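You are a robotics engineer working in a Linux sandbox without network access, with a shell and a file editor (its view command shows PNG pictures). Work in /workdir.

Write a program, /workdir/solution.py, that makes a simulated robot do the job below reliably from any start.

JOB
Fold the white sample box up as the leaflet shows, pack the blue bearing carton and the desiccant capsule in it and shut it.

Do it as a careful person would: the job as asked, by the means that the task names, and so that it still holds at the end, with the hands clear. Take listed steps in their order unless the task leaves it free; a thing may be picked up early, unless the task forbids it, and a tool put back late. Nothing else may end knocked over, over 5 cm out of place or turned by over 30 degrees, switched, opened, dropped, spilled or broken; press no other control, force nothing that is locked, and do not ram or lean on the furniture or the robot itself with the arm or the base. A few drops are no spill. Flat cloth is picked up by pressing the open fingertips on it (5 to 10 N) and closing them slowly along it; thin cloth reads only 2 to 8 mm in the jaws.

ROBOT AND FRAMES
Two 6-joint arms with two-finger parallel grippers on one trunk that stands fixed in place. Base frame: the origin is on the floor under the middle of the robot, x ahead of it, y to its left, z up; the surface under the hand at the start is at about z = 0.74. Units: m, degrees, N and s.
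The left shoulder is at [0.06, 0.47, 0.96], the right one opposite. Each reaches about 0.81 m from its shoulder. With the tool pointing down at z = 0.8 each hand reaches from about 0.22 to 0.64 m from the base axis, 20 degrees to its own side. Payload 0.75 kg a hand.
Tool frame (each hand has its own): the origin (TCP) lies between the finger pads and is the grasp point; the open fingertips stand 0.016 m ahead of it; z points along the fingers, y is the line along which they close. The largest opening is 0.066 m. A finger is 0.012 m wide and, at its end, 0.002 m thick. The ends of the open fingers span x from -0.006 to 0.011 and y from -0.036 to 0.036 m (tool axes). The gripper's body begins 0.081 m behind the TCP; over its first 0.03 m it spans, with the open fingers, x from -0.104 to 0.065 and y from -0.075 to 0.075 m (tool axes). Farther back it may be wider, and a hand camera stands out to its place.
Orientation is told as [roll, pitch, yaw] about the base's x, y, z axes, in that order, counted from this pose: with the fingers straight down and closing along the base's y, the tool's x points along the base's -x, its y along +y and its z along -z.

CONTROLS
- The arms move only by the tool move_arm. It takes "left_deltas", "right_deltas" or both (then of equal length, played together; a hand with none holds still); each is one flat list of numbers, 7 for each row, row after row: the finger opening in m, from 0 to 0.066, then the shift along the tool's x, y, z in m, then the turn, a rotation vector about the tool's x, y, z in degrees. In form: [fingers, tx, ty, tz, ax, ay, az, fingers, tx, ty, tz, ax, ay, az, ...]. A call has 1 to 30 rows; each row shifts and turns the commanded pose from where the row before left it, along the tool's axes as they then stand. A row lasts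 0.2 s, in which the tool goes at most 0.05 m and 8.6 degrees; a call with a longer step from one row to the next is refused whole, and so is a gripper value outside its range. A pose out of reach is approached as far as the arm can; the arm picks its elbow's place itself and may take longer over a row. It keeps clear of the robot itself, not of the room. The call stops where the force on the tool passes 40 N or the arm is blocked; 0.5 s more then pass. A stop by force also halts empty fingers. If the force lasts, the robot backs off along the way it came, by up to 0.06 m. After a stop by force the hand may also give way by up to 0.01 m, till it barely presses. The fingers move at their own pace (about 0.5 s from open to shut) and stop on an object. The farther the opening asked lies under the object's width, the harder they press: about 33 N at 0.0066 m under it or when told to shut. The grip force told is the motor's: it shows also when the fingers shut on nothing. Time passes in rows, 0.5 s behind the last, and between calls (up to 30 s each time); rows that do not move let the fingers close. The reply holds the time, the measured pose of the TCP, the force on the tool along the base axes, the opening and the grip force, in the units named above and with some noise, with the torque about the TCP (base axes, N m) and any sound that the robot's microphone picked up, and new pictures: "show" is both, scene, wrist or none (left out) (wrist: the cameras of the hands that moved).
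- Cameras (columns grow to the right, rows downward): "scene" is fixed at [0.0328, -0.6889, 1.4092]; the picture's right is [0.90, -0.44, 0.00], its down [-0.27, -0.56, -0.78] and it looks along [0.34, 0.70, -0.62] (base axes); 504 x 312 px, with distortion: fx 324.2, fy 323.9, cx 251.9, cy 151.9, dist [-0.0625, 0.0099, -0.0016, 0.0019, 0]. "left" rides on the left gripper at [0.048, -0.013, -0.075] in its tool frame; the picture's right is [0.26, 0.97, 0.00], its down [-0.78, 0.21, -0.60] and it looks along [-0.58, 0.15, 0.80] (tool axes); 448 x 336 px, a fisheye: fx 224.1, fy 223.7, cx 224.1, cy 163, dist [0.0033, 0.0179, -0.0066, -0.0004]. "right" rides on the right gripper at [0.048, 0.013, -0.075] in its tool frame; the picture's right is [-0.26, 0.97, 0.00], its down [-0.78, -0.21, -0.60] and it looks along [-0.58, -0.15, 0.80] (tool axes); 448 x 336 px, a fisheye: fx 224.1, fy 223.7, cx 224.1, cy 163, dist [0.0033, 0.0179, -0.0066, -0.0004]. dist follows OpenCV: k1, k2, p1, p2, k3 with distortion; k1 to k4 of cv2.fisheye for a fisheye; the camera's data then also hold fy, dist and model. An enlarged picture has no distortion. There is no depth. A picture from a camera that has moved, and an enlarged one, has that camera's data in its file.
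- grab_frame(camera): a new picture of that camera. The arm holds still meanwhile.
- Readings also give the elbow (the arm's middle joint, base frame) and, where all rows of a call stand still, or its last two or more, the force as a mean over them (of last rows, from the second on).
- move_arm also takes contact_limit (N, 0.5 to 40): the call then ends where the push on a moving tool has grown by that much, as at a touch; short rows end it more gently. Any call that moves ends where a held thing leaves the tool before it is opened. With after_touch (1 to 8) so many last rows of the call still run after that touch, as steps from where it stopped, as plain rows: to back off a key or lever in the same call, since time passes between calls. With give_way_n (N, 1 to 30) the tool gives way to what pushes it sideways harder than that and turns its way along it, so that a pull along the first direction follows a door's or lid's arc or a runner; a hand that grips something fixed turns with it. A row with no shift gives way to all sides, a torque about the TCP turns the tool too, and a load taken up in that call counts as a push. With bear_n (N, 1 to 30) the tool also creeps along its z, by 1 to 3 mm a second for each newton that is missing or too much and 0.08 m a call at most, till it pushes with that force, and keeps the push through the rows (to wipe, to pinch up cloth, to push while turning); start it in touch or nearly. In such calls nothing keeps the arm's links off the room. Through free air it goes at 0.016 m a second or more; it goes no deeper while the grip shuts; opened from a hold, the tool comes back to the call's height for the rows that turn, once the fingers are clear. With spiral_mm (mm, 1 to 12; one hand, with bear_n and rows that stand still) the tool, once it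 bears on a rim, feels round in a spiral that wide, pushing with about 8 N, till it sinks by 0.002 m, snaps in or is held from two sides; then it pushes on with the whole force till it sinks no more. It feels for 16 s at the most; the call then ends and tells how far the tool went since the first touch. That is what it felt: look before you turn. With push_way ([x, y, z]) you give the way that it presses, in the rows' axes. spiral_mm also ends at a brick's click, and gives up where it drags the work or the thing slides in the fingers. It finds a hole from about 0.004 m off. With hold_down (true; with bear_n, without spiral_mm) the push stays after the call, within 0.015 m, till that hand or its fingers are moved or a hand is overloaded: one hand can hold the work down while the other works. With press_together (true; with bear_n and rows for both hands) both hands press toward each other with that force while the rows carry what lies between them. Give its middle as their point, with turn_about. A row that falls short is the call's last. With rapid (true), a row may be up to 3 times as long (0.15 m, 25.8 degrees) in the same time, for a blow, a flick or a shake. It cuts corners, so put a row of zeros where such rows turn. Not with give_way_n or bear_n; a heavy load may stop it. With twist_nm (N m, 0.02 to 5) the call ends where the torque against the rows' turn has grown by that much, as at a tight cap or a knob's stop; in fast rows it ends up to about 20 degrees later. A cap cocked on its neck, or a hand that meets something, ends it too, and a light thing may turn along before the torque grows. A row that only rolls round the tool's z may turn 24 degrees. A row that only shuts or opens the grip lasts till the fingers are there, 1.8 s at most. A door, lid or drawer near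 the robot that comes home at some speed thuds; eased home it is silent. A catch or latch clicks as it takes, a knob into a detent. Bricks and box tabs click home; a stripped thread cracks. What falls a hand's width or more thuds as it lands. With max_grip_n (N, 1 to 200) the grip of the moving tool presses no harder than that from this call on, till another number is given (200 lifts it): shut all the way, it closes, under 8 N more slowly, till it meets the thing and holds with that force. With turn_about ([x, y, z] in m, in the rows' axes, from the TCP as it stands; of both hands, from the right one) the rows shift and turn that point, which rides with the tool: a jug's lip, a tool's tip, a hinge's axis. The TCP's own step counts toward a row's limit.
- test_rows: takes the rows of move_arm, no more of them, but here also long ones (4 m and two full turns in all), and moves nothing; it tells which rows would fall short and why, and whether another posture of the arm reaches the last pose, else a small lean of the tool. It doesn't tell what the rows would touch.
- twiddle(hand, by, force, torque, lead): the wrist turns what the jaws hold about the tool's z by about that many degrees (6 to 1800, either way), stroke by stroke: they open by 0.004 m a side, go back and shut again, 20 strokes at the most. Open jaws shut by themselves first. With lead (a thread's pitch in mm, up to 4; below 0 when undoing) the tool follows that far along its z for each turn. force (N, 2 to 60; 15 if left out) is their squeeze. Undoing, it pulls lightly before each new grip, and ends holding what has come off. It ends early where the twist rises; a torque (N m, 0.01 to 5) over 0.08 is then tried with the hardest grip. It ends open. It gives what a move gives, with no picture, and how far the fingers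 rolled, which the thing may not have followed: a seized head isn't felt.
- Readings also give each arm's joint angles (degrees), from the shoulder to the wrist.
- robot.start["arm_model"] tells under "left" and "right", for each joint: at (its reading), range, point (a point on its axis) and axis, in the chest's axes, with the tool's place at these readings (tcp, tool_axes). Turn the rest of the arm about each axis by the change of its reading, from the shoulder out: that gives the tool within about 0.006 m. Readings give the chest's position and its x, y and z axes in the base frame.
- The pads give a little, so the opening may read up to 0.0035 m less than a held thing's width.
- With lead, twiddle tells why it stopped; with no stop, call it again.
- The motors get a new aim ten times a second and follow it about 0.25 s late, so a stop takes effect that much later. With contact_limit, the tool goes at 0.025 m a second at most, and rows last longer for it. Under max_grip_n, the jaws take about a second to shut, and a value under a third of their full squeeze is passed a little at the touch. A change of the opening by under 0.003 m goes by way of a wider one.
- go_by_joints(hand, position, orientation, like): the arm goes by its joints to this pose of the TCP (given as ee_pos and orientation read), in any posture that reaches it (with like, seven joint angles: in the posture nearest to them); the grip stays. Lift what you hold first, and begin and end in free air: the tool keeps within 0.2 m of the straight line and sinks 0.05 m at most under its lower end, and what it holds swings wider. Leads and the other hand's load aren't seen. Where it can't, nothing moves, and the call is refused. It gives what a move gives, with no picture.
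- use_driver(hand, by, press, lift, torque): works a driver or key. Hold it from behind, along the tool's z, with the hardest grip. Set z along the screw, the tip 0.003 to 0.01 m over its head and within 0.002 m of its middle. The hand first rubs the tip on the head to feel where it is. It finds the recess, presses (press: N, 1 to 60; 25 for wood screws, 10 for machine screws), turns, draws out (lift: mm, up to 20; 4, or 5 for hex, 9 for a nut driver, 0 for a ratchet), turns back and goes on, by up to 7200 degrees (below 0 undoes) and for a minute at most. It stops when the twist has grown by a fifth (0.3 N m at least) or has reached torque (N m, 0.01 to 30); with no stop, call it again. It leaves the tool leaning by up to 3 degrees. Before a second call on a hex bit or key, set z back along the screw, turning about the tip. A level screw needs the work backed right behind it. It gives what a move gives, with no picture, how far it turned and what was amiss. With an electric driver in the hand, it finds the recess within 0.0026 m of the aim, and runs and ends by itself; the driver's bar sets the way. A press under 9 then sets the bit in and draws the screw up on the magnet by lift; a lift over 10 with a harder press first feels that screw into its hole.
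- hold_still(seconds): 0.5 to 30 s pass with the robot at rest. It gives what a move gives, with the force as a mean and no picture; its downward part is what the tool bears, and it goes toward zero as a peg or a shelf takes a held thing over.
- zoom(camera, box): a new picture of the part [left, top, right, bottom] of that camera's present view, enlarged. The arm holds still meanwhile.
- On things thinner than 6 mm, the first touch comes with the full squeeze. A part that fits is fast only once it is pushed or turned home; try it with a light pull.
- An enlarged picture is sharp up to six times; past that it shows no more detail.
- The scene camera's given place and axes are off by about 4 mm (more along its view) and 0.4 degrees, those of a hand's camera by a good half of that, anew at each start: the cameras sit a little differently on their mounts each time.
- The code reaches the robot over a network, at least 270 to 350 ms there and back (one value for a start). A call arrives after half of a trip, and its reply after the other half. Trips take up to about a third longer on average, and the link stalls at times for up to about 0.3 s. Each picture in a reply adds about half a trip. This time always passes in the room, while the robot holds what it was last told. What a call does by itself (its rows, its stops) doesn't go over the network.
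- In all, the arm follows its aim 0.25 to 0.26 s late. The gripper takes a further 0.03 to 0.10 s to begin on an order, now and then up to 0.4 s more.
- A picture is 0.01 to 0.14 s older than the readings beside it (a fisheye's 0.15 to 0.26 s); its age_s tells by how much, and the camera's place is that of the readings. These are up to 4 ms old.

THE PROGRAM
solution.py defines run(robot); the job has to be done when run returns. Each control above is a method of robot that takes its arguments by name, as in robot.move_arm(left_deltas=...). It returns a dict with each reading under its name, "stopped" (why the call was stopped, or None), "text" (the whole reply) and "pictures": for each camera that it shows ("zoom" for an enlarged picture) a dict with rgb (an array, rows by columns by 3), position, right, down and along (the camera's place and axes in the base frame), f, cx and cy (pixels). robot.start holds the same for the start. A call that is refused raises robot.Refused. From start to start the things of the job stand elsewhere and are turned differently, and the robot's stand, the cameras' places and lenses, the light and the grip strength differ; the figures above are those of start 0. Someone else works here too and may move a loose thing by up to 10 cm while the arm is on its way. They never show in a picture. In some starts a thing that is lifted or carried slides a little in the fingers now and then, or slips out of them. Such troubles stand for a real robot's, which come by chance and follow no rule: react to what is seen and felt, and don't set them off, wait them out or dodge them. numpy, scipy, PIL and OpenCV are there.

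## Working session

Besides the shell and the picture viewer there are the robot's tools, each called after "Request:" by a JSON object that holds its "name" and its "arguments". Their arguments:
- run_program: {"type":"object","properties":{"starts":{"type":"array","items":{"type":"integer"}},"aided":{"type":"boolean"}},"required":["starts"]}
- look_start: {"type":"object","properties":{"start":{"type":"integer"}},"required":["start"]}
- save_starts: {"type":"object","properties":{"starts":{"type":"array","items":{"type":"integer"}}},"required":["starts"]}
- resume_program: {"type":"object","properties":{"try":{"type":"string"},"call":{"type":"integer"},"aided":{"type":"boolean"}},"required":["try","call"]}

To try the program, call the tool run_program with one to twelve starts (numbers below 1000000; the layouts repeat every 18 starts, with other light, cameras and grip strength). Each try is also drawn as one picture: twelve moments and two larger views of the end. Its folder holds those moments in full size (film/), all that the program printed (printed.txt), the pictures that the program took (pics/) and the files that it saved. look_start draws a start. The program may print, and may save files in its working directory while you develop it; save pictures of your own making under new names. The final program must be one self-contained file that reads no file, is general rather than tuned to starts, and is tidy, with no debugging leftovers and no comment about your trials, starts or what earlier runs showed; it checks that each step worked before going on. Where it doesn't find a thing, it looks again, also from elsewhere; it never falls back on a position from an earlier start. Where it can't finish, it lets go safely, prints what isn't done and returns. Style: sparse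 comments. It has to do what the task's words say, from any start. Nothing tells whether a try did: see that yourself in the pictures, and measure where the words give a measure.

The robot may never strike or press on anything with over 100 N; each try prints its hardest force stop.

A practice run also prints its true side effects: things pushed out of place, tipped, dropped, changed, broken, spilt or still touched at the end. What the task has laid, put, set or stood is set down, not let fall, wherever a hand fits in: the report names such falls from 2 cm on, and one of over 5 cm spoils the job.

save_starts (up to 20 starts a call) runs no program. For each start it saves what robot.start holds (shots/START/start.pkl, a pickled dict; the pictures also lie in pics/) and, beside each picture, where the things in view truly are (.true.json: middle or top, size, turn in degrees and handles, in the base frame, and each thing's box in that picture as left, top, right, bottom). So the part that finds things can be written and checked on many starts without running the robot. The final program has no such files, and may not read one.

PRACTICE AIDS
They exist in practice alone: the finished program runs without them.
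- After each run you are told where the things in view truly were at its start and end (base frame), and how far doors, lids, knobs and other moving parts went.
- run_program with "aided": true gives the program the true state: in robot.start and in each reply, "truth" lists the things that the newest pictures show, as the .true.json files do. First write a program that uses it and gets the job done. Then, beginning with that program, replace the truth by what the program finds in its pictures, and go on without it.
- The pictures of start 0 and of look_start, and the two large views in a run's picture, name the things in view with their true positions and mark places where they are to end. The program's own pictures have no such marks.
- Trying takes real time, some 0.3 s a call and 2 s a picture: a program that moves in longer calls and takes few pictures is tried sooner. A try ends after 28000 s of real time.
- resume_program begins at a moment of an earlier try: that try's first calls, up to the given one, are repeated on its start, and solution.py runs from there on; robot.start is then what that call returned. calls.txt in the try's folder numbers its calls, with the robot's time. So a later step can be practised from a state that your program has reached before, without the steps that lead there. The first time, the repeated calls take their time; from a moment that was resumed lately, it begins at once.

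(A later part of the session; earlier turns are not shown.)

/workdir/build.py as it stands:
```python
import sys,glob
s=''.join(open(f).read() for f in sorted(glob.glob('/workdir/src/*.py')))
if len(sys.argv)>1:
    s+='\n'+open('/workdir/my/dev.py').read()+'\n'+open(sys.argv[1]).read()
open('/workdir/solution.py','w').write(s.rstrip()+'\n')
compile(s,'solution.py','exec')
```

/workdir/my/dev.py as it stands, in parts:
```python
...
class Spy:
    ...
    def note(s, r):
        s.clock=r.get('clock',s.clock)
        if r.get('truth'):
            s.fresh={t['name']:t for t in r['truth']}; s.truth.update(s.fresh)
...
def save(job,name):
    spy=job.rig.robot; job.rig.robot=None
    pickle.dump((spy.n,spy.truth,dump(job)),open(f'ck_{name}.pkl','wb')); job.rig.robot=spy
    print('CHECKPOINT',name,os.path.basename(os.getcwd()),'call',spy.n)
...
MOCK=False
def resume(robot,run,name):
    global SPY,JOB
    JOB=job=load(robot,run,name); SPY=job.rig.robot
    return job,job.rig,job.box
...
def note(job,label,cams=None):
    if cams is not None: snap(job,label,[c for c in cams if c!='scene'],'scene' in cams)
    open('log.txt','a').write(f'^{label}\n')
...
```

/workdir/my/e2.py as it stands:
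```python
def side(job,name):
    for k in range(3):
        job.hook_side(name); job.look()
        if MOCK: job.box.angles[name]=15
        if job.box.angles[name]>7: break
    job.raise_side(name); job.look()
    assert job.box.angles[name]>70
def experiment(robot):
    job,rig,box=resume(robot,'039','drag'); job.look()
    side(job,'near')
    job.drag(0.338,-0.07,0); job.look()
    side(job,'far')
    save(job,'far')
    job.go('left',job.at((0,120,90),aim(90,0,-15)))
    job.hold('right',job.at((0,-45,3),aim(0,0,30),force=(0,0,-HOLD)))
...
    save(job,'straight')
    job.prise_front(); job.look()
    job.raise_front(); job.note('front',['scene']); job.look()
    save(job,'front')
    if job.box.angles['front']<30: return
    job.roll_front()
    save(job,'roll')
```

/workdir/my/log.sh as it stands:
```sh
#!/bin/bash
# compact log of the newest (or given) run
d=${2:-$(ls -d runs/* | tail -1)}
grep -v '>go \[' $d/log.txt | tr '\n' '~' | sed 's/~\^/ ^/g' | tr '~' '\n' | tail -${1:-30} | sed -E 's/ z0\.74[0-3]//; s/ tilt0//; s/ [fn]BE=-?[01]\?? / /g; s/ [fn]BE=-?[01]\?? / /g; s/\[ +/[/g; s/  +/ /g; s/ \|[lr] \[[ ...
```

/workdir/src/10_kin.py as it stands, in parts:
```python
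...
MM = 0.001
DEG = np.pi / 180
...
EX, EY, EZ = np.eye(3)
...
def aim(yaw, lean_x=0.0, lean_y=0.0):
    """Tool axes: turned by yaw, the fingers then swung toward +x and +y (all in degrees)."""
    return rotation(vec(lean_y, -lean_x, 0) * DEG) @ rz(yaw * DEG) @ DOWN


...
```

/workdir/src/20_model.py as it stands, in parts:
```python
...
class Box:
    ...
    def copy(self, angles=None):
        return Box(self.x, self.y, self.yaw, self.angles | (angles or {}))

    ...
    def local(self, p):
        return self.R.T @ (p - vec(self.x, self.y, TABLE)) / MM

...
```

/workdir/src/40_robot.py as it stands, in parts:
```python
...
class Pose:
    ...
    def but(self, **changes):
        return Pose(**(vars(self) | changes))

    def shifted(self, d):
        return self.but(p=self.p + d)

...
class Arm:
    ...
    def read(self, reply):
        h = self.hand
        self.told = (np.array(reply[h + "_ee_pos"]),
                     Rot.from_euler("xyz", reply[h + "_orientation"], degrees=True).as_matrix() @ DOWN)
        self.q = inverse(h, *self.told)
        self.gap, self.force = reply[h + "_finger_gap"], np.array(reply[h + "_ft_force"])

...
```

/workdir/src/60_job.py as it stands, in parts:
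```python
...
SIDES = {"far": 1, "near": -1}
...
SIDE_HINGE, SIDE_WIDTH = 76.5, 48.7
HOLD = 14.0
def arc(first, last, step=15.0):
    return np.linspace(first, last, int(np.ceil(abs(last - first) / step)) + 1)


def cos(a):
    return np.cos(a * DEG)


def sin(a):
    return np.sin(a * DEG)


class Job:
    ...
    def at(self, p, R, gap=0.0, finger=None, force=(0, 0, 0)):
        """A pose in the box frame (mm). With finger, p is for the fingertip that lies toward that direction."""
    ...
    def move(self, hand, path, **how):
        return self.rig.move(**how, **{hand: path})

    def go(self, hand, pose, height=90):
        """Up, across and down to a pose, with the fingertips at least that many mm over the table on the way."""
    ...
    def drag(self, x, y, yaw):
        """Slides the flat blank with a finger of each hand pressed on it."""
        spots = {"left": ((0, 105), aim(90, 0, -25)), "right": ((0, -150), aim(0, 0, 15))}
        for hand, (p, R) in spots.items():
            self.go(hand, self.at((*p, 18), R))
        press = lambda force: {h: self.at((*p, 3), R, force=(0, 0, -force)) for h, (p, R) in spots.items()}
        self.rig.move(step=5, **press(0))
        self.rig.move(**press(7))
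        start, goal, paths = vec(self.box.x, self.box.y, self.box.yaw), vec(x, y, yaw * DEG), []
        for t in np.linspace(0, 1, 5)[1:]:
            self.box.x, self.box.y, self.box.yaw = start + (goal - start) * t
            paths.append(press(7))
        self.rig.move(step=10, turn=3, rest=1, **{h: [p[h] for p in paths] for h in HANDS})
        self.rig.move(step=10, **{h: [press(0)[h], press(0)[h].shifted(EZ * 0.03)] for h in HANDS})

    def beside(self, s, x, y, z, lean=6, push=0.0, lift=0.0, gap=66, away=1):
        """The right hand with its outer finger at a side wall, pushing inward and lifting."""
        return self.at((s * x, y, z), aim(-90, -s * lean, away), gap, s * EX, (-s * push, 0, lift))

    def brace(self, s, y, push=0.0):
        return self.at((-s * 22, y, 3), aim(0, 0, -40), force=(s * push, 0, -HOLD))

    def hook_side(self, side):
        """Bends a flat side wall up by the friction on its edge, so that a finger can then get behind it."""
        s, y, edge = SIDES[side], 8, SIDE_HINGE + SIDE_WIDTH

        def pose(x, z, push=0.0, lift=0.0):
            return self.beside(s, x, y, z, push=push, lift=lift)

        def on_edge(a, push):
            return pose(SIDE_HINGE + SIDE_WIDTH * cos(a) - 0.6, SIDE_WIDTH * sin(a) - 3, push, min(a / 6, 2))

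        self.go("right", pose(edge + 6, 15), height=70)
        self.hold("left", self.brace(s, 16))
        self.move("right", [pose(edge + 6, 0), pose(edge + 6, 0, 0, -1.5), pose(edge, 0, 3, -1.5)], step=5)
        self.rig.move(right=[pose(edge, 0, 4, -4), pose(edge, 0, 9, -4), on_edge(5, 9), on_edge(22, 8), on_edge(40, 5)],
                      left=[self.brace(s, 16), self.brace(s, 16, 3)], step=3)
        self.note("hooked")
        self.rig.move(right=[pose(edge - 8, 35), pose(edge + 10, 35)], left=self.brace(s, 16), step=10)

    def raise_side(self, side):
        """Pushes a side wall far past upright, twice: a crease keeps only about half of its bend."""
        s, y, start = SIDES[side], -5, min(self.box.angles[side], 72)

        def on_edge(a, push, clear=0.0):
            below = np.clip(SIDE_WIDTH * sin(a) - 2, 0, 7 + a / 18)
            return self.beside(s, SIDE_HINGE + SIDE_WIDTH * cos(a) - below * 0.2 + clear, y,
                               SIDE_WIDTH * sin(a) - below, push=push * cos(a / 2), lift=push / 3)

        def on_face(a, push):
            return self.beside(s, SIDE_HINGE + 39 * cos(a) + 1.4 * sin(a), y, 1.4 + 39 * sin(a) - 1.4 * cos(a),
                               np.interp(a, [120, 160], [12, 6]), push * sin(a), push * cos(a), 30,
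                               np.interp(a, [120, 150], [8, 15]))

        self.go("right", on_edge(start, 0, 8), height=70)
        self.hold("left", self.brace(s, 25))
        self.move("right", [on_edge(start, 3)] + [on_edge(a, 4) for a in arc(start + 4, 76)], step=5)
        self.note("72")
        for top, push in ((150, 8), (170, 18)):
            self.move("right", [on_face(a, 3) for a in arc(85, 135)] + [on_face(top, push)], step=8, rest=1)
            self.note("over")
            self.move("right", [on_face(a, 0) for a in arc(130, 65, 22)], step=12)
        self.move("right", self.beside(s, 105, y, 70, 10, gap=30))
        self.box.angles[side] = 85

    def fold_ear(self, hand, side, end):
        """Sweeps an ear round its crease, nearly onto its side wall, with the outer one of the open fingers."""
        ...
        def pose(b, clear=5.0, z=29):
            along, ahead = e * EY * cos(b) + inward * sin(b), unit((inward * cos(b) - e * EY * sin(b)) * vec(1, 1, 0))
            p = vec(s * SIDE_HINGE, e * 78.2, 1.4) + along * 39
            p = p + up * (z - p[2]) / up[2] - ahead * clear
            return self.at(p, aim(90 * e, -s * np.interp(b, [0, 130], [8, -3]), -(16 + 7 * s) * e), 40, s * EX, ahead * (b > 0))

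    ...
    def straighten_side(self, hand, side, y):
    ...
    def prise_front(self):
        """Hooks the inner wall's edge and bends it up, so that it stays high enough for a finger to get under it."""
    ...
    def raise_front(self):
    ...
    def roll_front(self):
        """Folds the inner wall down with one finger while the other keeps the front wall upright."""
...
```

Request:
{"name": "resume_program", "arguments": {"try": "039_start3", "call": 36}}

```text
start 3: the program ran to its end; ended at 142 s after 34 calls; force stops 0; side effects: none; picture: runs/053_start3/film.png
truly, at the start (base frame, m): white sample box middle [0.365, -0.04, 0.741], turned -171.0 degrees; blue bearing carton middle [0.42, 0.308, 0.75], turned -102.0 degrees; white sample box inside top [0.365, -0.042, 0.743], turned -171.0 degrees; desiccant capsule middle [0.245, 0.352, 0.75], turned 86.0 degrees; white sample box right side middle [0.265, -0.056, 0.741], turned to -0.0 degrees (shut 90.0, open 0.0); white sample box front wall middle [0.347, 0.065, 0.741], turned to -0.0 degrees (shut 90.0, open 0.0); white sample box left side middle [0.464, -0.023, 0.741], turned to -0.0 degrees (shut 90.0, open 0.0); white sample box wall top middle [0.343, 0.092, 0.741], turned to -0.0 degrees (shut 90.0, open 0.0); white sample box back wall middle [0.382, -0.145, 0.741], turned to -0.0 degrees (shut 90.0, open 0.0); white sample box right front ear middle [0.247, 0.05, 0.741], turned to -0.0 degrees (shut 90.0, open 0.0); white sample box right back ear middle [0.282, -0.161, 0.741], turned to 0.0 degrees (shut 90.0, open 0.0); white sample box inner wall middle [0.338, 0.12, 0.741], turned to 0.0 degrees (shut 90.0, open 0.0); white sample box left front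 ear middle [0.447, 0.083, 0.741], turned to -0.0 degrees (shut 90.0, open 0.0); white sample box left back ear middle [0.482, -0.128, 0.741], turned to 0.0 degrees (shut 90.0, open 0.0); white sample box lid middle [0.399, -0.244, 0.741], turned to 0.0 degrees (shut 90.0, open 0.0); white sample box right lid wing middle [0.309, -0.262, 0.741], turned to 0.0 degrees (shut 90.0, open 0.0)
truly, at the end (base frame, m): white sample box middle [0.371, -0.083, 0.742], turned -179.0 degrees; white sample box inside top [0.371, -0.085, 0.743], turned -179.0 degrees; white sample box right lid wing middle [0.284, -0.295, 0.742], turned to 0.3 degrees (shut 90.0, open 0.0); white sample box lid middle [0.375, -0.291, 0.741], turned to 0.0 degrees (shut 90.0, open 0.0); white sample box right back ear middle [0.272, -0.191, 0.742], turned to 0.1 degrees (shut 90.0, open 0.0); white sample box back wall middle [0.373, -0.19, 0.742], turned to -0.0 degrees (shut 90.0, open 0.0); white sample box lid flap middle [0.377, -0.387, 0.742], turned to 0.0 degrees (shut 90.0, open 0.0); white sample box left lid wing middle [0.466, -0.292, 0.742], turned to 0.2 degrees (shut 90.0, open 0.0); white sample box right side middle [0.27, -0.085, 0.742], turned to 0.1 degrees (shut 90.0, open 0.0); white sample box left back ear middle [0.474, -0.187, 0.742], turned to 0.1 degrees (shut 90.0, open 0.0); white sample box inner wall middle [0.369, 0.078, 0.742], turned to -0.0 degrees (shut 90.0, open 0.0); white sample box wall top middle [0.369, 0.051, 0.742], turned to 1.1 degrees (shut 90.0, open 0.0); white sample box right front ear middle [0.269, 0.022, 0.742], turned to 0.1 degrees (shut 90.0, open 0.0); white sample box front wall middle [0.37, 0.023, 0.741], turned to -0.0 degrees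 (shut 90.0, open 0.0); white sample box left side middle [0.473, -0.082, 0.742], turned to 0.1 degrees (shut 90.0, open 0.0); white sample box left front ear middle [0.471, 0.026, 0.742], turned to 0.1 degrees (shut 90.0, open 0.0)
truly, parts that move: white sample box right side turns from 90 (shut) to 0 (open) degrees: -0 at the start, -0 to 0.1 on the way, 0.1 at the end; white sample box front wall turns from 90 (shut) to 0 (open) degrees: -0 at the start, -0 to -0 on the way, -0 at the end; white sample box left side turns from 90 (shut) to 0 (open) degrees: -0 at the start, -0 to 0.1 on the way, 0.1 at the end; white sample box wall top turns from 90 (shut) to 0 (open) degrees: -0 at the start, -0 to 1.1 on the way, 1.1 at the end; white sample box back wall turns from 90 (shut) to 0 (open) degrees: -0 at the start, -0.1 to -0 on the way, -0 at the end; white sample box right front ear turns from 90 (shut) to 0 (open) degrees: -0 at the start, -0 to 0.1 on the way, 0.1 at the end; white sample box right back ear turns from 90 (shut) to 0 (open) degrees: 0 at the start, 0 to 0.1 on the way, 0.1 at the end; white sample box inner wall turns from 90 (shut) to 0 (open) degrees: 0 at the start, 0 to 0 on the way, -0 at the end
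left base [0.12 1.78 1.2  0.04 0.24 0.68] [ 0.6   9.22  3.23  0.83 -0.28  0.18]
1 de [ 1.43 -0.05 -0.    0.73 -0.06 -0.65] dtau [ 1.62  0.21 -1.99  0.23 -1.44  0.  ] k 64.9
2 de [ 0.02  0.74  0.13 -0.17 -0.11  0.17] dtau [-0.3   4.06  1.84  0.1  -0.11 -0.05] k 313.4
3 de [ 0.   -0.01  0.8   0.    0.01 -0.01] dtau [-0.56  3.72  5.15  0.36  2.09 -0.01] k 368.3
4 de [0.68 0.09 0.22 1.03 0.03 0.86] dtau [ 1.17 -0.95 -1.72  0.42 -1.02  0.26] k 23.5
5 de [-0.15 -0.11  0.29  0.33  1.7  -0.06] dtau [-0.6  -3.56 -0.42 -0.08  1.26  0.1 ] k 42.4
6 de [-0.    0.01 -0.02  0.1   0.07  0.95] dtau [ 0.81 -0.55 -0.6   0.02 -0.04  0.  ] k 0.0
right base [-0.28  1.64  1.07 -2.02 -0.02  0.31] [-0.39  7.33  3.72 -0.97  0.07 -0.14]
1 de [ 1.63  0.03 -0.06 -0.03  0.02  0.06] dtau [ 1.79 -0.5   1.09 -0.07  0.78 -0.23] k 62.8
2 de [ 0.18  0.75 -0.04 -0.81 -0.01  0.75] dtau [ 0.26  4.64  1.13  0.   -0.7   0.13] k 355.0
3 de [-0.04  0.1   0.59 -0.07  0.33  0.03] dtau [ 0.44  1.9   5.22 -0.28  1.89  0.31] k 508.7
4 de [ 0.76 -0.21 -0.09  1.2  -0.52  1.01] dtau [1.42 0.7  0.2  0.69 0.24 0.35] k 33.0
5 de [ 0.17 -0.11  0.27 -0.11  1.75  0.03] dtau [-0.07 -2.27  1.89 -0.03  2.16  0.13] k 70.9
6 de [-0.01  0.03 -0.08  0.01  0.15  1.92] dtau [0.98 1.8  1.82 0.42 0.45 0.38] k 11.3
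```

```bash
cd /workdir; python3 - <<'E'
s=open('src/60_job.py').read()
a=s.index("        self.rig.move(right=[pose(edge, 0, 4, -4)"); b=s.index('        self.note("hooked")')
s=s[:a]+'''        ramp = np.linspace(0, 1, 7)
        self.rig.move(right=[pose(edge, 0, 3 + 5.5 * t, -3) for t in ramp], left=[self.brace(s, 16, 3 * t) for t in ramp])
        self.move("right", [on_edge(5, 8.5), on_edge(22, 8), on_edge(40, 5)], step=3)
'''+s[b:]
open('src/60_job.py','w').write(s)
E
python3 build.py my/e2.py
```

```text
(no output)
```

Request:
{"name": "resume_program", "arguments": {"try": "039_start3", "call": 36, "aided": true}}

```text
start 3: the program ran to its end; ended at 95 s after 6 calls; force stops 1, the hardest at 40 N; side effects: sample box is still touched; picture: runs/054_start3/film.png
truly, at the start (base frame, m): white sample box middle [0.365, -0.04, 0.741], turned -171.0 degrees; blue bearing carton middle [0.42, 0.308, 0.75], turned -102.0 degrees; white sample box inside top [0.365, -0.042, 0.743], turned -171.0 degrees; desiccant capsule middle [0.245, 0.352, 0.75], turned 86.0 degrees; white sample box right side middle [0.265, -0.056, 0.741], turned to -0.0 degrees (shut 90.0, open 0.0); white sample box front wall middle [0.347, 0.065, 0.741], turned to -0.0 degrees (shut 90.0, open 0.0); white sample box left side middle [0.464, -0.023, 0.741], turned to -0.0 degrees (shut 90.0, open 0.0); white sample box wall top middle [0.343, 0.092, 0.741], turned to -0.0 degrees (shut 90.0, open 0.0); white sample box back wall middle [0.382, -0.145, 0.741], turned to -0.0 degrees (shut 90.0, open 0.0); white sample box right front ear middle [0.247, 0.05, 0.741], turned to -0.0 degrees (shut 90.0, open 0.0); white sample box right back ear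 middle [0.282, -0.161, 0.741], turned to 0.0 degrees (shut 90.0, open 0.0); white sample box inner wall middle [0.338, 0.12, 0.741], turned to 0.0 degrees (shut 90.0, open 0.0); white sample box left front ear middle [0.447, 0.083, 0.741], turned to -0.0 degrees (shut 90.0, open 0.0); white sample box left back ear middle [0.482, -0.128, 0.741], turned to 0.0 degrees (shut 90.0, open 0.0); white sample box lid middle [0.399, -0.244, 0.741], turned to 0.0 degrees (shut 90.0, open 0.0); white sample box right lid wing middle [0.309, -0.262, 0.741], turned to 0.0 degrees (shut 90.0, open 0.0)
truly, at the end (base frame, m): white sample box middle [0.378, -0.081, 0.741], turned -178.0 degrees; blue bearing carton middle [0.42, 0.308, 0.75], turned -102.0 degrees; white sample box inside top [0.378, -0.082, 0.743], turned -178.0 degrees; white sample box right side middle [0.277, -0.085, 0.742], turned to 0.0 degrees (shut 90.0, open 0.0); white sample box left side middle [0.479, -0.077, 0.742], turned to 0.3 degrees (shut 90.0, open 0.0); white sample box front wall middle [0.374, 0.025, 0.742], turned to 0.1 degrees (shut 90.0, open 0.0); white sample box right front ear middle [0.273, 0.023, 0.742], turned to 0.2 degrees (shut 90.0, open 0.0); white sample box right back ear middle [0.281, -0.19, 0.742], turned to 0.3 degrees (shut 90.0, open 0.0); white sample box left front ear middle [0.475, 0.031, 0.742], turned to 0.2 degrees (shut 90.0, open 0.0); white sample box wall top middle [0.373, 0.053, 0.742], turned to 0.9 degrees (shut 90.0, open 0.0); white sample box back wall middle [0.382, -0.187, 0.741], turned to 0.0 degrees (shut 90.0, open 0.0); white sample box inner wall middle [0.372, 0.081, 0.742], turned to 0.0 degrees (shut 90.0, open 0.0); white sample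 box left back ear middle [0.483, -0.182, 0.742], turned to 0.1 degrees (shut 90.0, open 0.0); white sample box right lid wing middle [0.295, -0.295, 0.742], turned to 0.3 degrees (shut 90.0, open 0.0); white sample box lid middle [0.386, -0.288, 0.741], turned to -0.0 degrees (shut 90.0, open 0.0); white sample box left lid wing middle [0.477, -0.287, 0.742], turned to 0.2 degrees (shut 90.0, open 0.0)
truly, parts that move: white sample box right side turns from 90 (shut) to 0 (open) degrees: -0 at the start, -0 to 0.1 on the way, 0 at the end; white sample box front wall turns from 90 (shut) to 0 (open) degrees: -0 at the start, -0 to 0.1 on the way, 0.1 at the end; white sample box left side turns from 90 (shut) to 0 (open) degrees: -0 at the start, -0 to 0.3 on the way, 0.3 at the end; white sample box wall top turns from 90 (shut) to 0 (open) degrees: -0 at the start, -0 to 1.1 on the way, 0.9 at the end; white sample box back wall turns from 90 (shut) to 0 (open) degrees: -0 at the start, -0 to -0 on the way, 0 at the end; white sample box right front ear turns from 90 (shut) to 0 (open) degrees: -0 at the start, -0 to 0.2 on the way, 0.2 at the end; white sample box right back ear turns from 90 (shut) to 0 (open) degrees: 0 at the start, 0 to 0.3 on the way, 0.3 at the end; white sample box inner wall turns from 90 (shut) to 0 (open) degrees: 0 at the start, 0 to 0 on the way, 0 at the end
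move:579 < move:633 < _mv:945 < hook_side:695 < side:965 < experiment:972 < run:913 Trouble('stopped in row 3 (left hand): the force on the tool passed its limit at 40 N (the readings are from after the stop); the commanded pose is now the measured one')
```

```bash
cd /workdir; my/log.sh 62 | cut -c1-180 | sed 's/^side>//' | grep -v -e '^drag' -e '>hold'; grep -i -o '.\{30\}click.\{40\}' runs/054_start3/text.txt
```

```text
hook_side [40] .373 -0.083 1.1 T=1 |r*[-95 11 4] e[-2 3 1] g66 F[-15 -12 14] 
hook_side [41] .373 -0.082 1.1 T=1 |l*[24 16 3] e[2 -0 0] g0 F[2 1 18] |r*[-92 12 4] e[1 4 1] g66 F[-14 6 12] 
hook_side [42] .378 -0.081 2.3 |r*[-90 10 5] e[-9 2 -27] g66 F[-3 -4 0] stopped in row 3 (left hand): the force on the tool passed its limit at 40 N (the readings are from aft
```

```bash
cd /workdir; cat > my/e3.py <<'E'
def experiment(robot):
    job,rig,box=resume(robot,'039','drag'); job.look(); spy=rig.robot; self=job; s=-1; edge=125.2
    for hold,Y,y,press,bp,R in ((14,16,8,1,3,aim(0,0,-40)),(10,16,8,3,3,aim(0,0,-40)),(14,16,8,3,0,aim(0,0,-40)),(14,25,20,3,3,aim(0,10,-35)),(14,45,40,3,3,aim(30,10,-30)),(14,25,-5,3,3,aim(0,0,-40)),(14,16,8,3,3,aim(0,0,-40))):
        pose=lambda x,z,push=0,lift=0: self.beside(s,x,y,z,push=push,lift=lift)
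        brace=lambda p: self.at((22,Y,3),R,force=(-p,0,-hold))
        on_edge=lambda a,push: pose(SIDE_HINGE + SIDE_WIDTH * cos(a) - 0.6, SIDE_WIDTH * sin(a) - 3, push, min(a / 6, 2))
        b0=box.copy()
        try:
            self.go("right", pose(edge + 6, 15), height=70); self.hold("left",brace(0))
            self.move("right", [pose(edge + 6, 0), pose(edge + 6, 0, 0, -1.5), pose(edge, 0, 3, -1.5)], step=5)
            ramp=np.linspace(0,1,5)
            rig.move(right=[pose(edge,0,3+5.5*t,-press) for t in ramp],left=[brace(bp*t) for t in ramp])
            self.move("right",[on_edge(5,8.5),on_edge(9,8.5)],step=3); res='ok'
        except Trouble as e: res=str(e)[:30]
        job.look(); print(hold,Y,y,press,bp,res,'near',box.angles['near'],'moved',b0.local(box.at(0,0,0)).round(),round((box.yaw-b0.yaw)/DEG,1),rig.left.force,rig.right.force)
        rig.move(right=[pose(edge+8,4),pose(edge+8,20)],left=brace(0),step=10)
        self.move('left',brace(0).but(force=np.zeros(3)).shifted(EZ*.02)); job.look()
        if abs(box.x-.373)>.012: job.drag(.368,-.083,0); job.look()
E
python3 build.py my/e3.py;  LIM=6 LX=.60 python3 my/mock.py 3 | grep '!'
```

```text
  ! _mv:945<go:643 hands=-5(l:lens r:root+)
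  ! _mv:945<hold:653 hands=-6(l:lens r:rail)
  ! _mv:945<hold:656 hands=-2(l:lens r:rail)
  ! _mv:945 hands=-9(l:lens r:rail)
  !  hands=-9(l:lens r:rail)
  ! _mv:945 hands=-8(l:lens r:rail)
  !  hands=-7(l:lens r:rail)
  ! _mv:945 hands=-5(l:lens r:rail)
  ! _mv:945<go:643 hands=-5(l:lens r:rail)
```

```bash
cd /workdir; sed -i 's/(14,25,20,3,3,aim(0,10,-35)),(14,45,40,3,3,aim(30,10,-30))/(14,58,50,3,3,aim(0,0,-36))/' my/e3.py; python3 build.py my/e3.py;  LIM=6 LX=.60 python3 my/mock.py 3 | grep '!'
```

```text
  ! _mv:945<go:643 hands=-2(l:lens r:rail)
  ! _mv:945<go:643<hold:655 hands=-6(l:lens r:rail)
```

```bash
cd /workdir; sed -i "s/self.move('left',brace(0).but(force=np.zeros(3)).shifted(EZ\*.02)); job.look()/self.go('left',self.at((22,110,40),aim(0,0,-35)),30); job.look()/" my/e3.py; python3 build.py my/e3.py;  LIM=6 LX=.60 python3 my/mock.py 3 | grep '!'
```

```text
(no output)
```

Request:
{"name": "resume_program", "arguments": {"try": "039_start3", "call": 36, "aided": true}}

```text
start 3: the program ran to its end; ended at 283 s after 78 calls; force stops 1, the hardest at 40 N; side effects: none; picture: runs/055_start3/film.png
truly, at the start (base frame, m): white sample box middle [0.365, -0.04, 0.741], turned -171.0 degrees; blue bearing carton middle [0.42, 0.308, 0.75], turned -102.0 degrees; white sample box inside top [0.365, -0.042, 0.743], turned -171.0 degrees; desiccant capsule middle [0.245, 0.352, 0.75], turned 86.0 degrees; white sample box right side middle [0.265, -0.056, 0.741], turned to -0.0 degrees (shut 90.0, open 0.0); white sample box front wall middle [0.347, 0.065, 0.741], turned to -0.0 degrees (shut 90.0, open 0.0); white sample box left side middle [0.464, -0.023, 0.741], turned to -0.0 degrees (shut 90.0, open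 0.0); white sample box wall top middle [0.343, 0.092, 0.741], turned to -0.0 degrees (shut 90.0, open 0.0); white sample box back wall middle [0.382, -0.145, 0.741], turned to -0.0 degrees (shut 90.0, open 0.0); white sample box right front ear middle [0.247, 0.05, 0.741], turned to -0.0 degrees (shut 90.0, open 0.0); white sample box right back ear middle [0.282, -0.161, 0.741], turned to 0.0 degrees (shut 90.0, open 0.0); white sample box inner wall middle [0.338, 0.12, 0.741], turned to 0.0 degrees (shut 90.0, open 0.0); white sample box left front ear middle [0.447, 0.083, 0.741], turned to -0.0 degrees (shut 90.0, open 0.0); white sample box left back ear middle [0.482, -0.128, 0.741], turned to 0.0 degrees (shut 90.0, open 0.0); white sample box lid middle [0.399, -0.244, 0.741], turned to 0.0 degrees (shut 90.0, open 0.0); white sample box right lid wing middle [0.309, -0.262, 0.741], turned to 0.0 degrees (shut 90.0, open 0.0)
truly, at the end (base frame, m): white sample box middle [0.371, -0.084, 0.742], turned 178.0 degrees; blue bearing carton middle [0.42, 0.308, 0.75], turned -102.0 degrees; white sample box inside top [0.371, -0.086, 0.743], turned 178.0 degrees; white sample box back wall middle [0.367, -0.19, 0.742], turned to -0.0 degrees (shut 90.0, open 0.0); white sample box lid middle [0.364, -0.291, 0.741], turned to 0.0 degrees (shut 90.0, open 0.0); white sample box front wall middle [0.375, 0.022, 0.742], turned to 0.1 degrees (shut 90.0, open 0.0); white sample box wall top middle [0.376, 0.05, 0.742], turned to 0.4 degrees (shut 90.0, open 0.0); white sample box inner wall middle [0.377, 0.077, 0.742], turned to -0.0 degrees (shut 90.0, open 0.0); white sample box right lid wing middle [0.273, -0.291, 0.742], turned to 0.3 degrees (shut 90.0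, open 0.0); white sample box left front ear middle [0.476, 0.02, 0.742], turned to 0.3 degrees (shut 90.0, open 0.0); white sample box right back ear middle [0.266, -0.186, 0.742], turned to 0.5 degrees (shut 90.0, open 0.0); white sample box left lid wing middle [0.454, -0.298, 0.742], turned to 0.2 degrees (shut 90.0, open 0.0); white sample box left back ear middle [0.468, -0.193, 0.742], turned to 0.4 degrees (shut 90.0, open 0.0); white sample box right front ear middle [0.274, 0.027, 0.742], turned to 0.2 degrees (shut 90.0, open 0.0); white sample box lid flap middle [0.36, -0.388, 0.742], turned to 0.0 degrees (shut 90.0, open 0.0); white sample box left side middle [0.472, -0.088, 0.742], turned to 0.4 degrees (shut 90.0, open 0.0)
truly, parts that move: white sample box right side turns from 90 (shut) to 0 (open) degrees: -0 at the start, -0 to 5.5 on the way, 1.3 at the end; white sample box front wall turns from 90 (shut) to 0 (open) degrees: -0 at the start, -0.1 to 0.4 on the way, 0.1 at the end; white sample box left side turns from 90 (shut) to 0 (open) degrees: -0 at the start, -0 to 0.4 on the way, 0.4 at the end; white sample box wall top turns from 90 (shut) to 0 (open) degrees: -0 at the start, -0 to 1.1 on the way, 0.4 at the end; white sample box back wall turns from 90 (shut) to 0 (open) degrees: -0 at the start, -0.1 to 0.1 on the way, -0 at the end; white sample box right front ear turns from 90 (shut) to 0 (open) degrees: -0 at the start, -0 to 0.2 on the way, 0.2 at the end; white sample box right back ear turns from 90 (shut) to 0 (open) degrees: 0 at the start, 0 to 0.5 on the way, 0.5 at the end; white sample box inner wall turns from 90 (shut) to 0 (open) degrees: 0 at the start, 0 to 0 on the way, -0 at the end
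14 16 8 1 3 ok near 1.6 moved [5. 4. 0.] 1.1 [ 6.7 -2.6 18.6] [-14.9   1.  -10.3]
10 16 8 3 3 ok near 2.5 moved [8. 1. 0.] 1.1 [ 5.8  1.6 14.4] [-11.4   3.7  -9.6]
14 16 8 3 0 ok near 5.5 moved [15.  5.  0.] 2.9 [ 3.9 -2.3 19.3] [ -9.8   2.9 -11.2]
14 58 50 3 3 ok near 0.5 moved [7. 4. 0.] 1.1 [ 3.1  1.9 19. ] [-12.6   7.   -9.6]
14 25 -5 3 3 ok near 5.1 moved [9. 3. 0.] 2.3 [ 7.6 -3.7 18.7] [-10.4   6.2  -9.3]
14 16 8 3 3 stopped in row 3 (left hand):  near 1.4 moved [9. 2. 0.] 1.1 [ 3.1 -2.6  1.1] [-2.5 -5.   2.3]
```

```bash
cd /workdir; python3 - <<'E'
s=open('src/60_job.py').read()
s=s.replace("force=(s * push, 0, -HOLD))","force=(s * push, 0, -12))").replace("s, y, edge = SIDES[side], 8,","s, y, edge = SIDES[side], 5,").replace("self.brace(s, 16, 3 * t)","self.brace(s, 20, 2.5 * t)").replace("self.brace(s, 16)","self.brace(s, 20)").replace("3 + 5.5 * t, -3)","3 + 5.5 * t, -2)").replace("np.linspace(0, 1, 7)","np.linspace(0, 1, 5)")
open('src/60_job.py','w').write(s)
E
python3 build.py my/e2.py
```

```text
(no output)
```

Request:
{"name": "resume_program", "arguments": {"try": "039_start3", "call": 36, "aided": true}}

```text
start 3: the program ran to its end; ended at 150 s after 30 calls; force stops 0; side effects: sample box is still touched; picture: runs/056_start3/film.png
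truly, at the start (base frame, m): white sample box middle [0.365, -0.04, 0.741], turned -171.0 degrees; blue bearing carton middle [0.42, 0.308, 0.75], turned -102.0 degrees; white sample box inside top [0.365, -0.042, 0.743], turned -171.0 degrees; desiccant capsule middle [0.245, 0.352, 0.75], turned 86.0 degrees; white sample box right side middle [0.265, -0.056, 0.741], turned to -0.0 degrees (shut 90.0, open 0.0); white sample box front wall middle [0.347, 0.065, 0.741], turned to -0.0 degrees (shut 90.0, open 0.0); white sample box left side middle [0.464, -0.023, 0.741], turned to -0.0 degrees (shut 90.0, open 0.0); white sample box wall top middle [0.343, 0.092, 0.741], turned to -0.0 degrees (shut 90.0, open 0.0); white sample box back wall middle [0.382, -0.145, 0.741], turned to -0.0 degrees (shut 90.0, open 0.0); white sample box right front ear middle [0.247, 0.05, 0.741], turned to -0.0 degrees (shut 90.0, open 0.0); white sample box right back ear middle [0.282, -0.161, 0.741], turned to 0.0 degrees (shut 90.0, open 0.0); white sample box inner wall middle [0.338, 0.12, 0.741], turned to 0.0 degrees (shut 90.0, open 0.0); white sample box left front ear middle [0.447, 0.083, 0.741], turned to -0.0 degrees (shut 90.0, open 0.0); white sample box left back ear middle [0.482, -0.128, 0.741], turned to 0.0 degrees (shut 90.0, open 0.0); white sample box lid middle [0.399, -0.244, 0.741], turned to 0.0 degrees (shut 90.0, open 0.0); white sample box right lid wing middle [0.309, -0.262, 0.741], turned to 0.0 degrees (shut 90.0, open 0.0)
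truly, at the end (base frame, m): white sample box middle [0.404, -0.069, 0.741], turned -170.0 degrees; blue bearing carton middle [0.42, 0.308, 0.75], turned -102.0 degrees; white sample box inside top [0.404, -0.071, 0.743], turned -170.0 degrees; white sample box left side middle [0.503, -0.052, 0.742], turned to 0.4 degrees (shut 90.0, open 0.0); white sample box front wall middle [0.385, 0.036, 0.742], turned to 0.3 degrees (shut 90.0, open 0.0); white sample box right side middle [0.304, -0.087, 0.742], turned to 0.5 degrees (shut 90.0, open 0.0); white sample box left front ear middle [0.485, 0.054, 0.742], turned to 0.2 degrees (shut 90.0, open 0.0); white sample box wall top middle [0.381, 0.063, 0.742], turned to 0.5 degrees (shut 90.0, open 0.0); white sample box right back ear middle [0.323, -0.191, 0.742], turned to 0.5 degrees (shut 90.0, open 0.0); white sample box inner wall middle [0.376, 0.09, 0.742], turned to -0.0 degrees (shut 90.0, open 0.0); white sample box back wall middle [0.422, -0.174, 0.742], turned to 0.1 degrees (shut 90.0, open 0.0); white sample box right front ear middle [0.286, 0.019, 0.742], turned to 0.2 degrees (shut 90.0, open 0.0); white sample box left back ear middle [0.522, -0.156, 0.742], turned to 0.3 degrees (shut 90.0, open 0.0); white sample box right lid wing middle [0.351, -0.292, 0.742], turned to 0.3 degrees (shut 90.0, open 0.0); white sample box lid middle [0.44, -0.273, 0.742], turned to -0.1 degrees (shut 90.0, open 0.0); white sample box left lid wing middle [0.53, -0.261, 0.742], turned to 0.2 degrees (shut 90.0, open 0.0)
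truly, parts that move: white sample box right side turns from 90 (shut) to 0 (open) degrees: -0 at the start, -0 to 0.5 on the way, 0.5 at the end; white sample box front wall turns from 90 (shut) to 0 (open) degrees: -0 at the start, -0 to 0.4 on the way, 0.3 at the end; white sample box left side turns from 90 (shut) to 0 (open) degrees: -0 at the start, -0 to 0.4 on the way, 0.4 at the end; white sample box wall top turns from 90 (shut) to 0 (open) degrees: -0 at the start, -0 to 1.1 on the way, 0.5 at the end; white sample box back wall turns from 90 (shut) to 0 (open) degrees: -0 at the start, -0 to 0.1 on the way, 0.1 at the end; white sample box right front ear turns from 90 (shut) to 0 (open) degrees: -0 at the start, -0 to 0.2 on the way, 0.2 at the end; white sample box right back ear turns from 90 (shut) to 0 (open) degrees: 0 at the start, 0 to 0.5 on the way, 0.5 at the end; white sample box inner wall turns from 90 (shut) to 0 (open) degrees: 0 at the start, 0 to 0 on the way, -0 at the end
side:969 < experiment:972 < run:913 AssertionError()
```

```bash
cd /workdir; my/log.sh 66 | cut -c1-180 | sed 's/^side>//' | grep -v -e '^drag' -e '>hold'; grep -i -o '.\{30\}click.\{40\}' runs/056_start3/text.txt
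```

```text
hook_side [40] .373 -0.082 1.1 T=1 |r*[-96 8 4] e[-4 3 1] g66 F[-15 -12 15] 
hook_side [41] .378 -0.081 1.7 T=1 |l*[27 22 3] e[5 2 0] g0 F[2 1 17] |r*[-87 8 5] e[6 3 2] g66 F[-13 3 7] 
hook_side [42] .384 -0.079 3.5 |r*[-51 -5 36] e[30 -10 5] g66 F[1 0 -8] ^hooked
hook_side [43] .384 -0.079 3.5 |l*[31 24 3] e[9 4 0] g0 F[5 -1 19] |r*[-101 4 37] e[1 -1 -1] g66 F[7 11 -5] 
hook_side [47] .381 -0.079 4.0 |r*[-95 6 4] e[-2 1 0] g66 F[-14 -10 14] 
hook_side [48] .383 -0.078 4.0 |l*[25 21 3] e[3 1 0] g0 F[1 4 18] |r*[-92 8 4] e[0 3 1] g66 F[-20 -3 13] 
hook_side [49] .393 -0.075 5.8 |r*[-51 -6 35] e[29 -11 4] g66 F[1 0 -8] ^hooked
hook_side [50] .393 -0.075 5.8 |l*[32 25 3] e[10 5 0] g0 F[-4 6 21] |r*[-101 4 36] e[1 -1 -3] g66 F[7 9 -7] 
hook_side [54] .391 -0.075 6.3 |r*[-93 7 4] e[-1 2 0] g66 F[-13 -9 8] 
hook_side [55] .395 -0.073 6.9 |l*[26 20 3] e[4 0 0] g0 F[0 2 16] |r*[-89 8 4] e[4 3 1] g66 F[-13 3 12] 
hook_side [56] .403 -0.071 9.2 |r*[-52 -8 35] e[28 -13 3] g66 F[1 -0 -8] ^hooked
hook_side [57] .403 -0.071 9.2 |l*[31 24 3] e[9 4 0] g0 F[2 -1 16] |r*[-100 4 35] e[2 -1 -3] g66 F[8 10 -6] 
raise_side [61] .404 -0.069 9.8 |r*[-37 -13 44] e[17 -8 4] g66 F[-10 -8 2] ^72
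raise_side [62] .404 -0.069 9.8 |r*[-19 -20 16] e[10 -15 -8] g30 F[-8 -6 5] ^over
raise_side [63] .404 -0.069 9.8 |r*[-78 -5 39] e[1 0 -0] g30 F[8 9 -6] 
raise_side [64] .404 -0.069 9.8 |r*[-25 -21 5] e[-2 -16 -6] g32 F[-19 -12 32] ^over
raise_side [65] .404 -0.069 9.8 |r*[-79 -7 37] e[1 -1 -2] g30 F[10 7 -6] 
raise_side [66] .404 -0.069 9.8 |r*[-91 -5 73] e[-1 0 0] g30 F[1 0 -8] 
```

```bash
cd /workdir; cat > my/e3.py <<'E'
def experiment(robot):
    job,rig,box=resume(robot,'039','drag'); job.look(); spy=rig.robot; self=job; s=-1; edge=125.2; Y,y=22,0
    for hold,bp,push,lean,press in ((14,3,7,0,8),(14,3,7,-3,8),(14,3,7,6,8),(14,3,7,11,8),(14,5,10,6,3),(18,5,11,6,3),(18,5,11,0,6),(22,6,14,6,3),(18,4,8,0,12)):
        pose=lambda x,z,push=0,lift=0: self.beside(s,x,y,z,lean,push=push,lift=lift)
        brace=lambda p: self.at((22,Y,3),aim(0,0,-40),force=(-p,0,-hold))
        self.go('right',pose(115,15),70); self.move('right',[pose(115,2,0,-5),pose(115,15)],step=6); job.look()
        b0=box.copy()
        try:
            self.go("right", pose(edge + 6, 15), height=70); self.hold("left",brace(0))
            self.move("right", [pose(edge + 6, 0), pose(edge + 6, 0, 0, -1.5), pose(edge, 0, 3, -1.5)], step=5)
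            ramp=np.linspace(0,1,5)
            rig.move(right=[pose(edge,0,3+(push-3)*t,-press) for t in ramp],left=[brace(bp*t) for t in ramp])
            z0=rig.right.pose.p[2]
            self.move("right",[pose(edge,0,push,0),pose(edge-1,8,push,2)],step=3); res='ok'
        except Trouble as e: res=str(e)[:30]
        job.look(); print(hold,bp,push,lean,press,res,'near',b0.angles['near'],box.angles['near'],'finger',round((rig.right.pose.p[2]-z0)/MM/48.7/DEG,1),'moved',b0.local(box.at(0,0,0)).round(),round((box.yaw-b0.yaw)/DEG,1),rig.left.force,rig.right.force)
        rig.move(right=[pose(edge+8,6),pose(edge+8,20)],left=brace(0),step=10)
        self.go('left',self.at((22,110,40),aim(0,0,-35)),30); job.look()
        if abs(box.x-.377)>.010: job.drag(.365,-.083,0); job.look()
E
python3 build.py my/e3.py;  LIM=6 LX=.60 python3 my/mock.py 3 | grep '!'
```

```text
(no output)
```

Request:
{"name": "resume_program", "arguments": {"try": "039_start3", "call": 36, "aided": true}}

```text
start 3: the program ran to its end; ended at 418 s after 129 calls; force stops 2, the hardest at 40 N; side effects: none; picture: runs/057_start3/film.png
truly, at the start (base frame, m): white sample box middle [0.365, -0.04, 0.741], turned -171.0 degrees; blue bearing carton middle [0.42, 0.308, 0.75], turned -102.0 degrees; white sample box inside top [0.365, -0.042, 0.743], turned -171.0 degrees; desiccant capsule middle [0.245, 0.352, 0.75], turned 86.0 degrees; white sample box right side middle [0.265, -0.056, 0.741], turned to -0.0 degrees (shut 90.0, open 0.0); white sample box front wall middle [0.347, 0.065, 0.741], turned to -0.0 degrees (shut 90.0, open 0.0); white sample box left side middle [0.464, -0.023, 0.741], turned to -0.0 degrees (shut 90.0, open 0.0); white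 sample box wall top middle [0.343, 0.092, 0.741], turned to -0.0 degrees (shut 90.0, open 0.0); white sample box back wall middle [0.382, -0.145, 0.741], turned to -0.0 degrees (shut 90.0, open 0.0); white sample box right front ear middle [0.247, 0.05, 0.741], turned to -0.0 degrees (shut 90.0, open 0.0); white sample box right back ear middle [0.282, -0.161, 0.741], turned to 0.0 degrees (shut 90.0, open 0.0); white sample box inner wall middle [0.338, 0.12, 0.741], turned to 0.0 degrees (shut 90.0, open 0.0); white sample box left front ear middle [0.447, 0.083, 0.741], turned to -0.0 degrees (shut 90.0, open 0.0); white sample box left back ear middle [0.482, -0.128, 0.741], turned to 0.0 degrees (shut 90.0, open 0.0); white sample box lid middle [0.399, -0.244, 0.741], turned to 0.0 degrees (shut 90.0, open 0.0); white sample box right lid wing middle [0.309, -0.262, 0.741], turned to 0.0 degrees (shut 90.0, open 0.0)
truly, at the end (base frame, m): white sample box middle [0.366, -0.091, 0.741], turned 178.0 degrees; blue bearing carton middle [0.42, 0.308, 0.75], turned -102.0 degrees; white sample box inside top [0.366, -0.092, 0.743], turned 178.0 degrees; white sample box wall top middle [0.37, 0.043, 0.742], turned to 0.2 degrees (shut 90.0, open 0.0); white sample box front wall middle [0.369, 0.015, 0.741], turned to -0.0 degrees (shut 90.0, open 0.0); white sample box back wall middle [0.362, -0.197, 0.741], turned to 0.0 degrees (shut 90.0, open 0.0); white sample box lid middle [0.359, -0.298, 0.741], turned to -0.0 degrees (shut 90.0, open 0.0); white sample box inner wall middle [0.371, 0.071, 0.742], turned to -0.0 degrees (shut 90.0, open 0.0); white sample box left front ear middle [0.47, 0.013, 0.742], turned to 0.3 degrees (shut 90.0, open 0.0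); white sample box right lid wing middle [0.268, -0.298, 0.742], turned to 0.3 degrees (shut 90.0, open 0.0); white sample box right back ear middle [0.262, -0.193, 0.742], turned to 0.4 degrees (shut 90.0, open 0.0); white sample box left lid wing middle [0.45, -0.304, 0.742], turned to 0.3 degrees (shut 90.0, open 0.0); white sample box left back ear middle [0.463, -0.2, 0.742], turned to 0.4 degrees (shut 90.0, open 0.0); white sample box right front ear middle [0.268, 0.02, 0.742], turned to 0.2 degrees (shut 90.0, open 0.0); white sample box lid flap middle [0.356, -0.394, 0.742], turned to 0.0 degrees (shut 90.0, open 0.0); white sample box left side middle [0.467, -0.094, 0.742], turned to 0.4 degrees (shut 90.0, open 0.0)
truly, parts that move: white sample box right side turns from 90 (shut) to 0 (open) degrees: -0 at the start, -0.1 to 8.9 on the way, 0 at the end; white sample box front wall turns from 90 (shut) to 0 (open) degrees: -0 at the start, -0 to 0.7 on the way, -0 at the end; white sample box left side turns from 90 (shut) to 0 (open) degrees: -0 at the start, -0 to 0.5 on the way, 0.4 at the end; white sample box wall top turns from 90 (shut) to 0 (open) degrees: -0 at the start, -0 to 1.1 on the way, 0.2 at the end; white sample box back wall turns from 90 (shut) to 0 (open) degrees: -0 at the start, -0.1 to 0.1 on the way, 0 at the end; white sample box right front ear turns from 90 (shut) to 0 (open) degrees: -0 at the start, -0 to 0.3 on the way, 0.2 at the end; white sample box right back ear turns from 90 (shut) to 0 (open) degrees: 0 at the start, 0 to 0.5 on the way, 0.4 at the end; white sample box inner wall turns from 90 (shut) to 0 (open) degrees: 0 at the start, 0 to 0 on the way, -0 at the end
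14 3 7 0 8 ok near -0.0 2.0 finger 6.1 moved [3. 1. 0.] 0.6 [ 9.5 -7.7 18.2] [ -1.    7.1 -10. ]
14 3 7 -3 8 a fingertip would be under the near 0.9 0.9 finger 13.7 moved [0. 0. 0.] 0.0 [ 5.6 -7.3 17.1] [ 5.7  8.6 -5.4]
14 3 7 6 8 stopped in row 5 (left hand):  near -0.0 0.6 finger 6.2 moved [4. 1. 0.] 0.6 [ 3.4 -2.   0.6] [-1.9 -3.1  4.3]
14 3 7 11 8 ok near -0.0 6.8 finger 8.3 moved [25. -1.  0.] 3.4 [1.6 2.4 5.1] [ -3.7  -0.6 -11. ]
14 5 10 6 3 ok near -0.0 8.9 finger 9.6 moved [21.  3.  0.] 4.0 [11.4 -1.8 11.3] [-10.2   3.9 -10.5]
18 5 11 6 3 ok near -0.0 6.7 finger 7.2 moved [12.  3.  0.] 3.4 [ 7.   2.6 16.6] [-15.7  -0.1 -10. ]
18 5 11 0 6 stopped in row 5 (left hand):  near 0.0 0.9 finger 5.6 moved [14.  5.  0.] 4.0 [ 3.3 -3.6 -0.5] [-1.6 -3.3  4.5]
22 6 14 6 3 ok near -0.0 6.3 finger 6.9 moved [43.  2.  0.] 8.1 [ 5.4  4.  11.5] [ -9.9   0.5 -11.3]
18 4 8 0 12 ok near -0.0 8.8 finger 9.1 moved [16.  1.  0.] 3.4 [ 2.5  4.8 11.3] [ -3.3   8.8 -11.5]
```

```bash
cd /workdir; python3 - <<'E'
s=open('src/60_job.py').read()
i=s.index("    def hook_side"); j=s.index("    def raise_side")
s=s[:i]+'''    def crease_side(self, side):
        """Lifts the far edge of the blank by friction, with the card behind that side's crease held down."""
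        y, edge = -5, SIDE_HINGE + SIDE_WIDTH
        if side == "far":
            hinge, top, push, step = SIDE_HINGE, 40, 10, 3
            held = lambda force: self.brace(1, 25, force / 2)
        else:
            hinge, top, push, step = -SIDE_HINGE, 27, 7, 6
            held = lambda force: self.at((-106, 20, 3), aim(0, -12, -20), force=(force / 3, 0, -12))

        def pose(x, z, push=0.0, lift=0.0):
            return self.beside(1, x, y, z, push=push, lift=lift)

        def on_edge(a, push):
            r = edge - hinge
            return pose(hinge + r * cos(a) - 0.6, max(0, r * sin(a) - 2), push * cos(a), 100 / r - push * sin(a))

        self.go("right", pose(edge + 6, 15), height=70)
        self.hold("left", held(0))
        self.move("right", [pose(edge + 6, 0), pose(edge + 6, 0, 0, -1.5), pose(edge, 0, 3, -1.5)], step=5)
        ramp = np.linspace(3, push, 4)
        self.rig.move(right=[pose(edge, 0, f, -3) for f in ramp], left=[held(f) for f in ramp])
        self.move("right", [on_edge(a, push) for a in arc(2, top, 7)], step=step)
        self.note("hooked")
        self.rig.move(right=[on_edge(a, 2) for a in arc(top, 6, 7)] + [pose(edge + 8, 22), pose(edge + 8, 40)],
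                      left=held(0), step=10)
        self.move("left", held(0).but(force=np.zeros(3)).shifted(EZ * 0.025), step=5)

'''+s[j:]
s=s.replace("force=(s * push, 0, -12))","force=(s * push, 0, -HOLD))")
open('src/60_job.py','w').write(s)
E
cat > my/e2.py <<'E'
def experiment(robot):
    job,rig,box=resume(robot,'039','drag'); job.look()
    job.drag(0.345,-0.075,0); job.look()
    for name in ('near','far'):
        for k in range(3):
            job.crease_side(name); job.look()
            if MOCK: job.box.angles[name]=12
            if job.box.angles[name]>5: break
        assert job.box.angles[name]>5
    save(job,'creased')
    for name in ('far','near'):
        if name=='near': job.drag(0.372,-0.07,0); job.look()
        job.raise_side(name); job.look()
        assert job.box.angles[name]>70
    job.drag(0.345,-0.07,0); job.look()
    save(job,'far')
    job.go('left',job.at((0,120,90),aim(90,0,-15)))
    job.hold('right',job.at((0,-45,3),aim(0,0,30),force=(0,0,-HOLD)))
    for name in SIDES:
        job.fold_ear('left',name,'front'); job.look()
    for name in ('near','far'):
        job.straighten_side('left',name,35); job.look()
    save(job,'straight')
    job.prise_front(); job.look()
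    job.raise_front(); job.note('front',['scene']); job.look()
    save(job,'front')
    if job.box.angles['front']<30: return
    job.roll_front()
    save(job,'roll')
E
python3 build.py my/e2.py;  LIM=8 LX=.60 python3 my/mock.py 3 | grep -v CHECK
```

```text
  ! _mv:954<roll_front:823 box=-11(l:root+ b:inner)
clock 230
```

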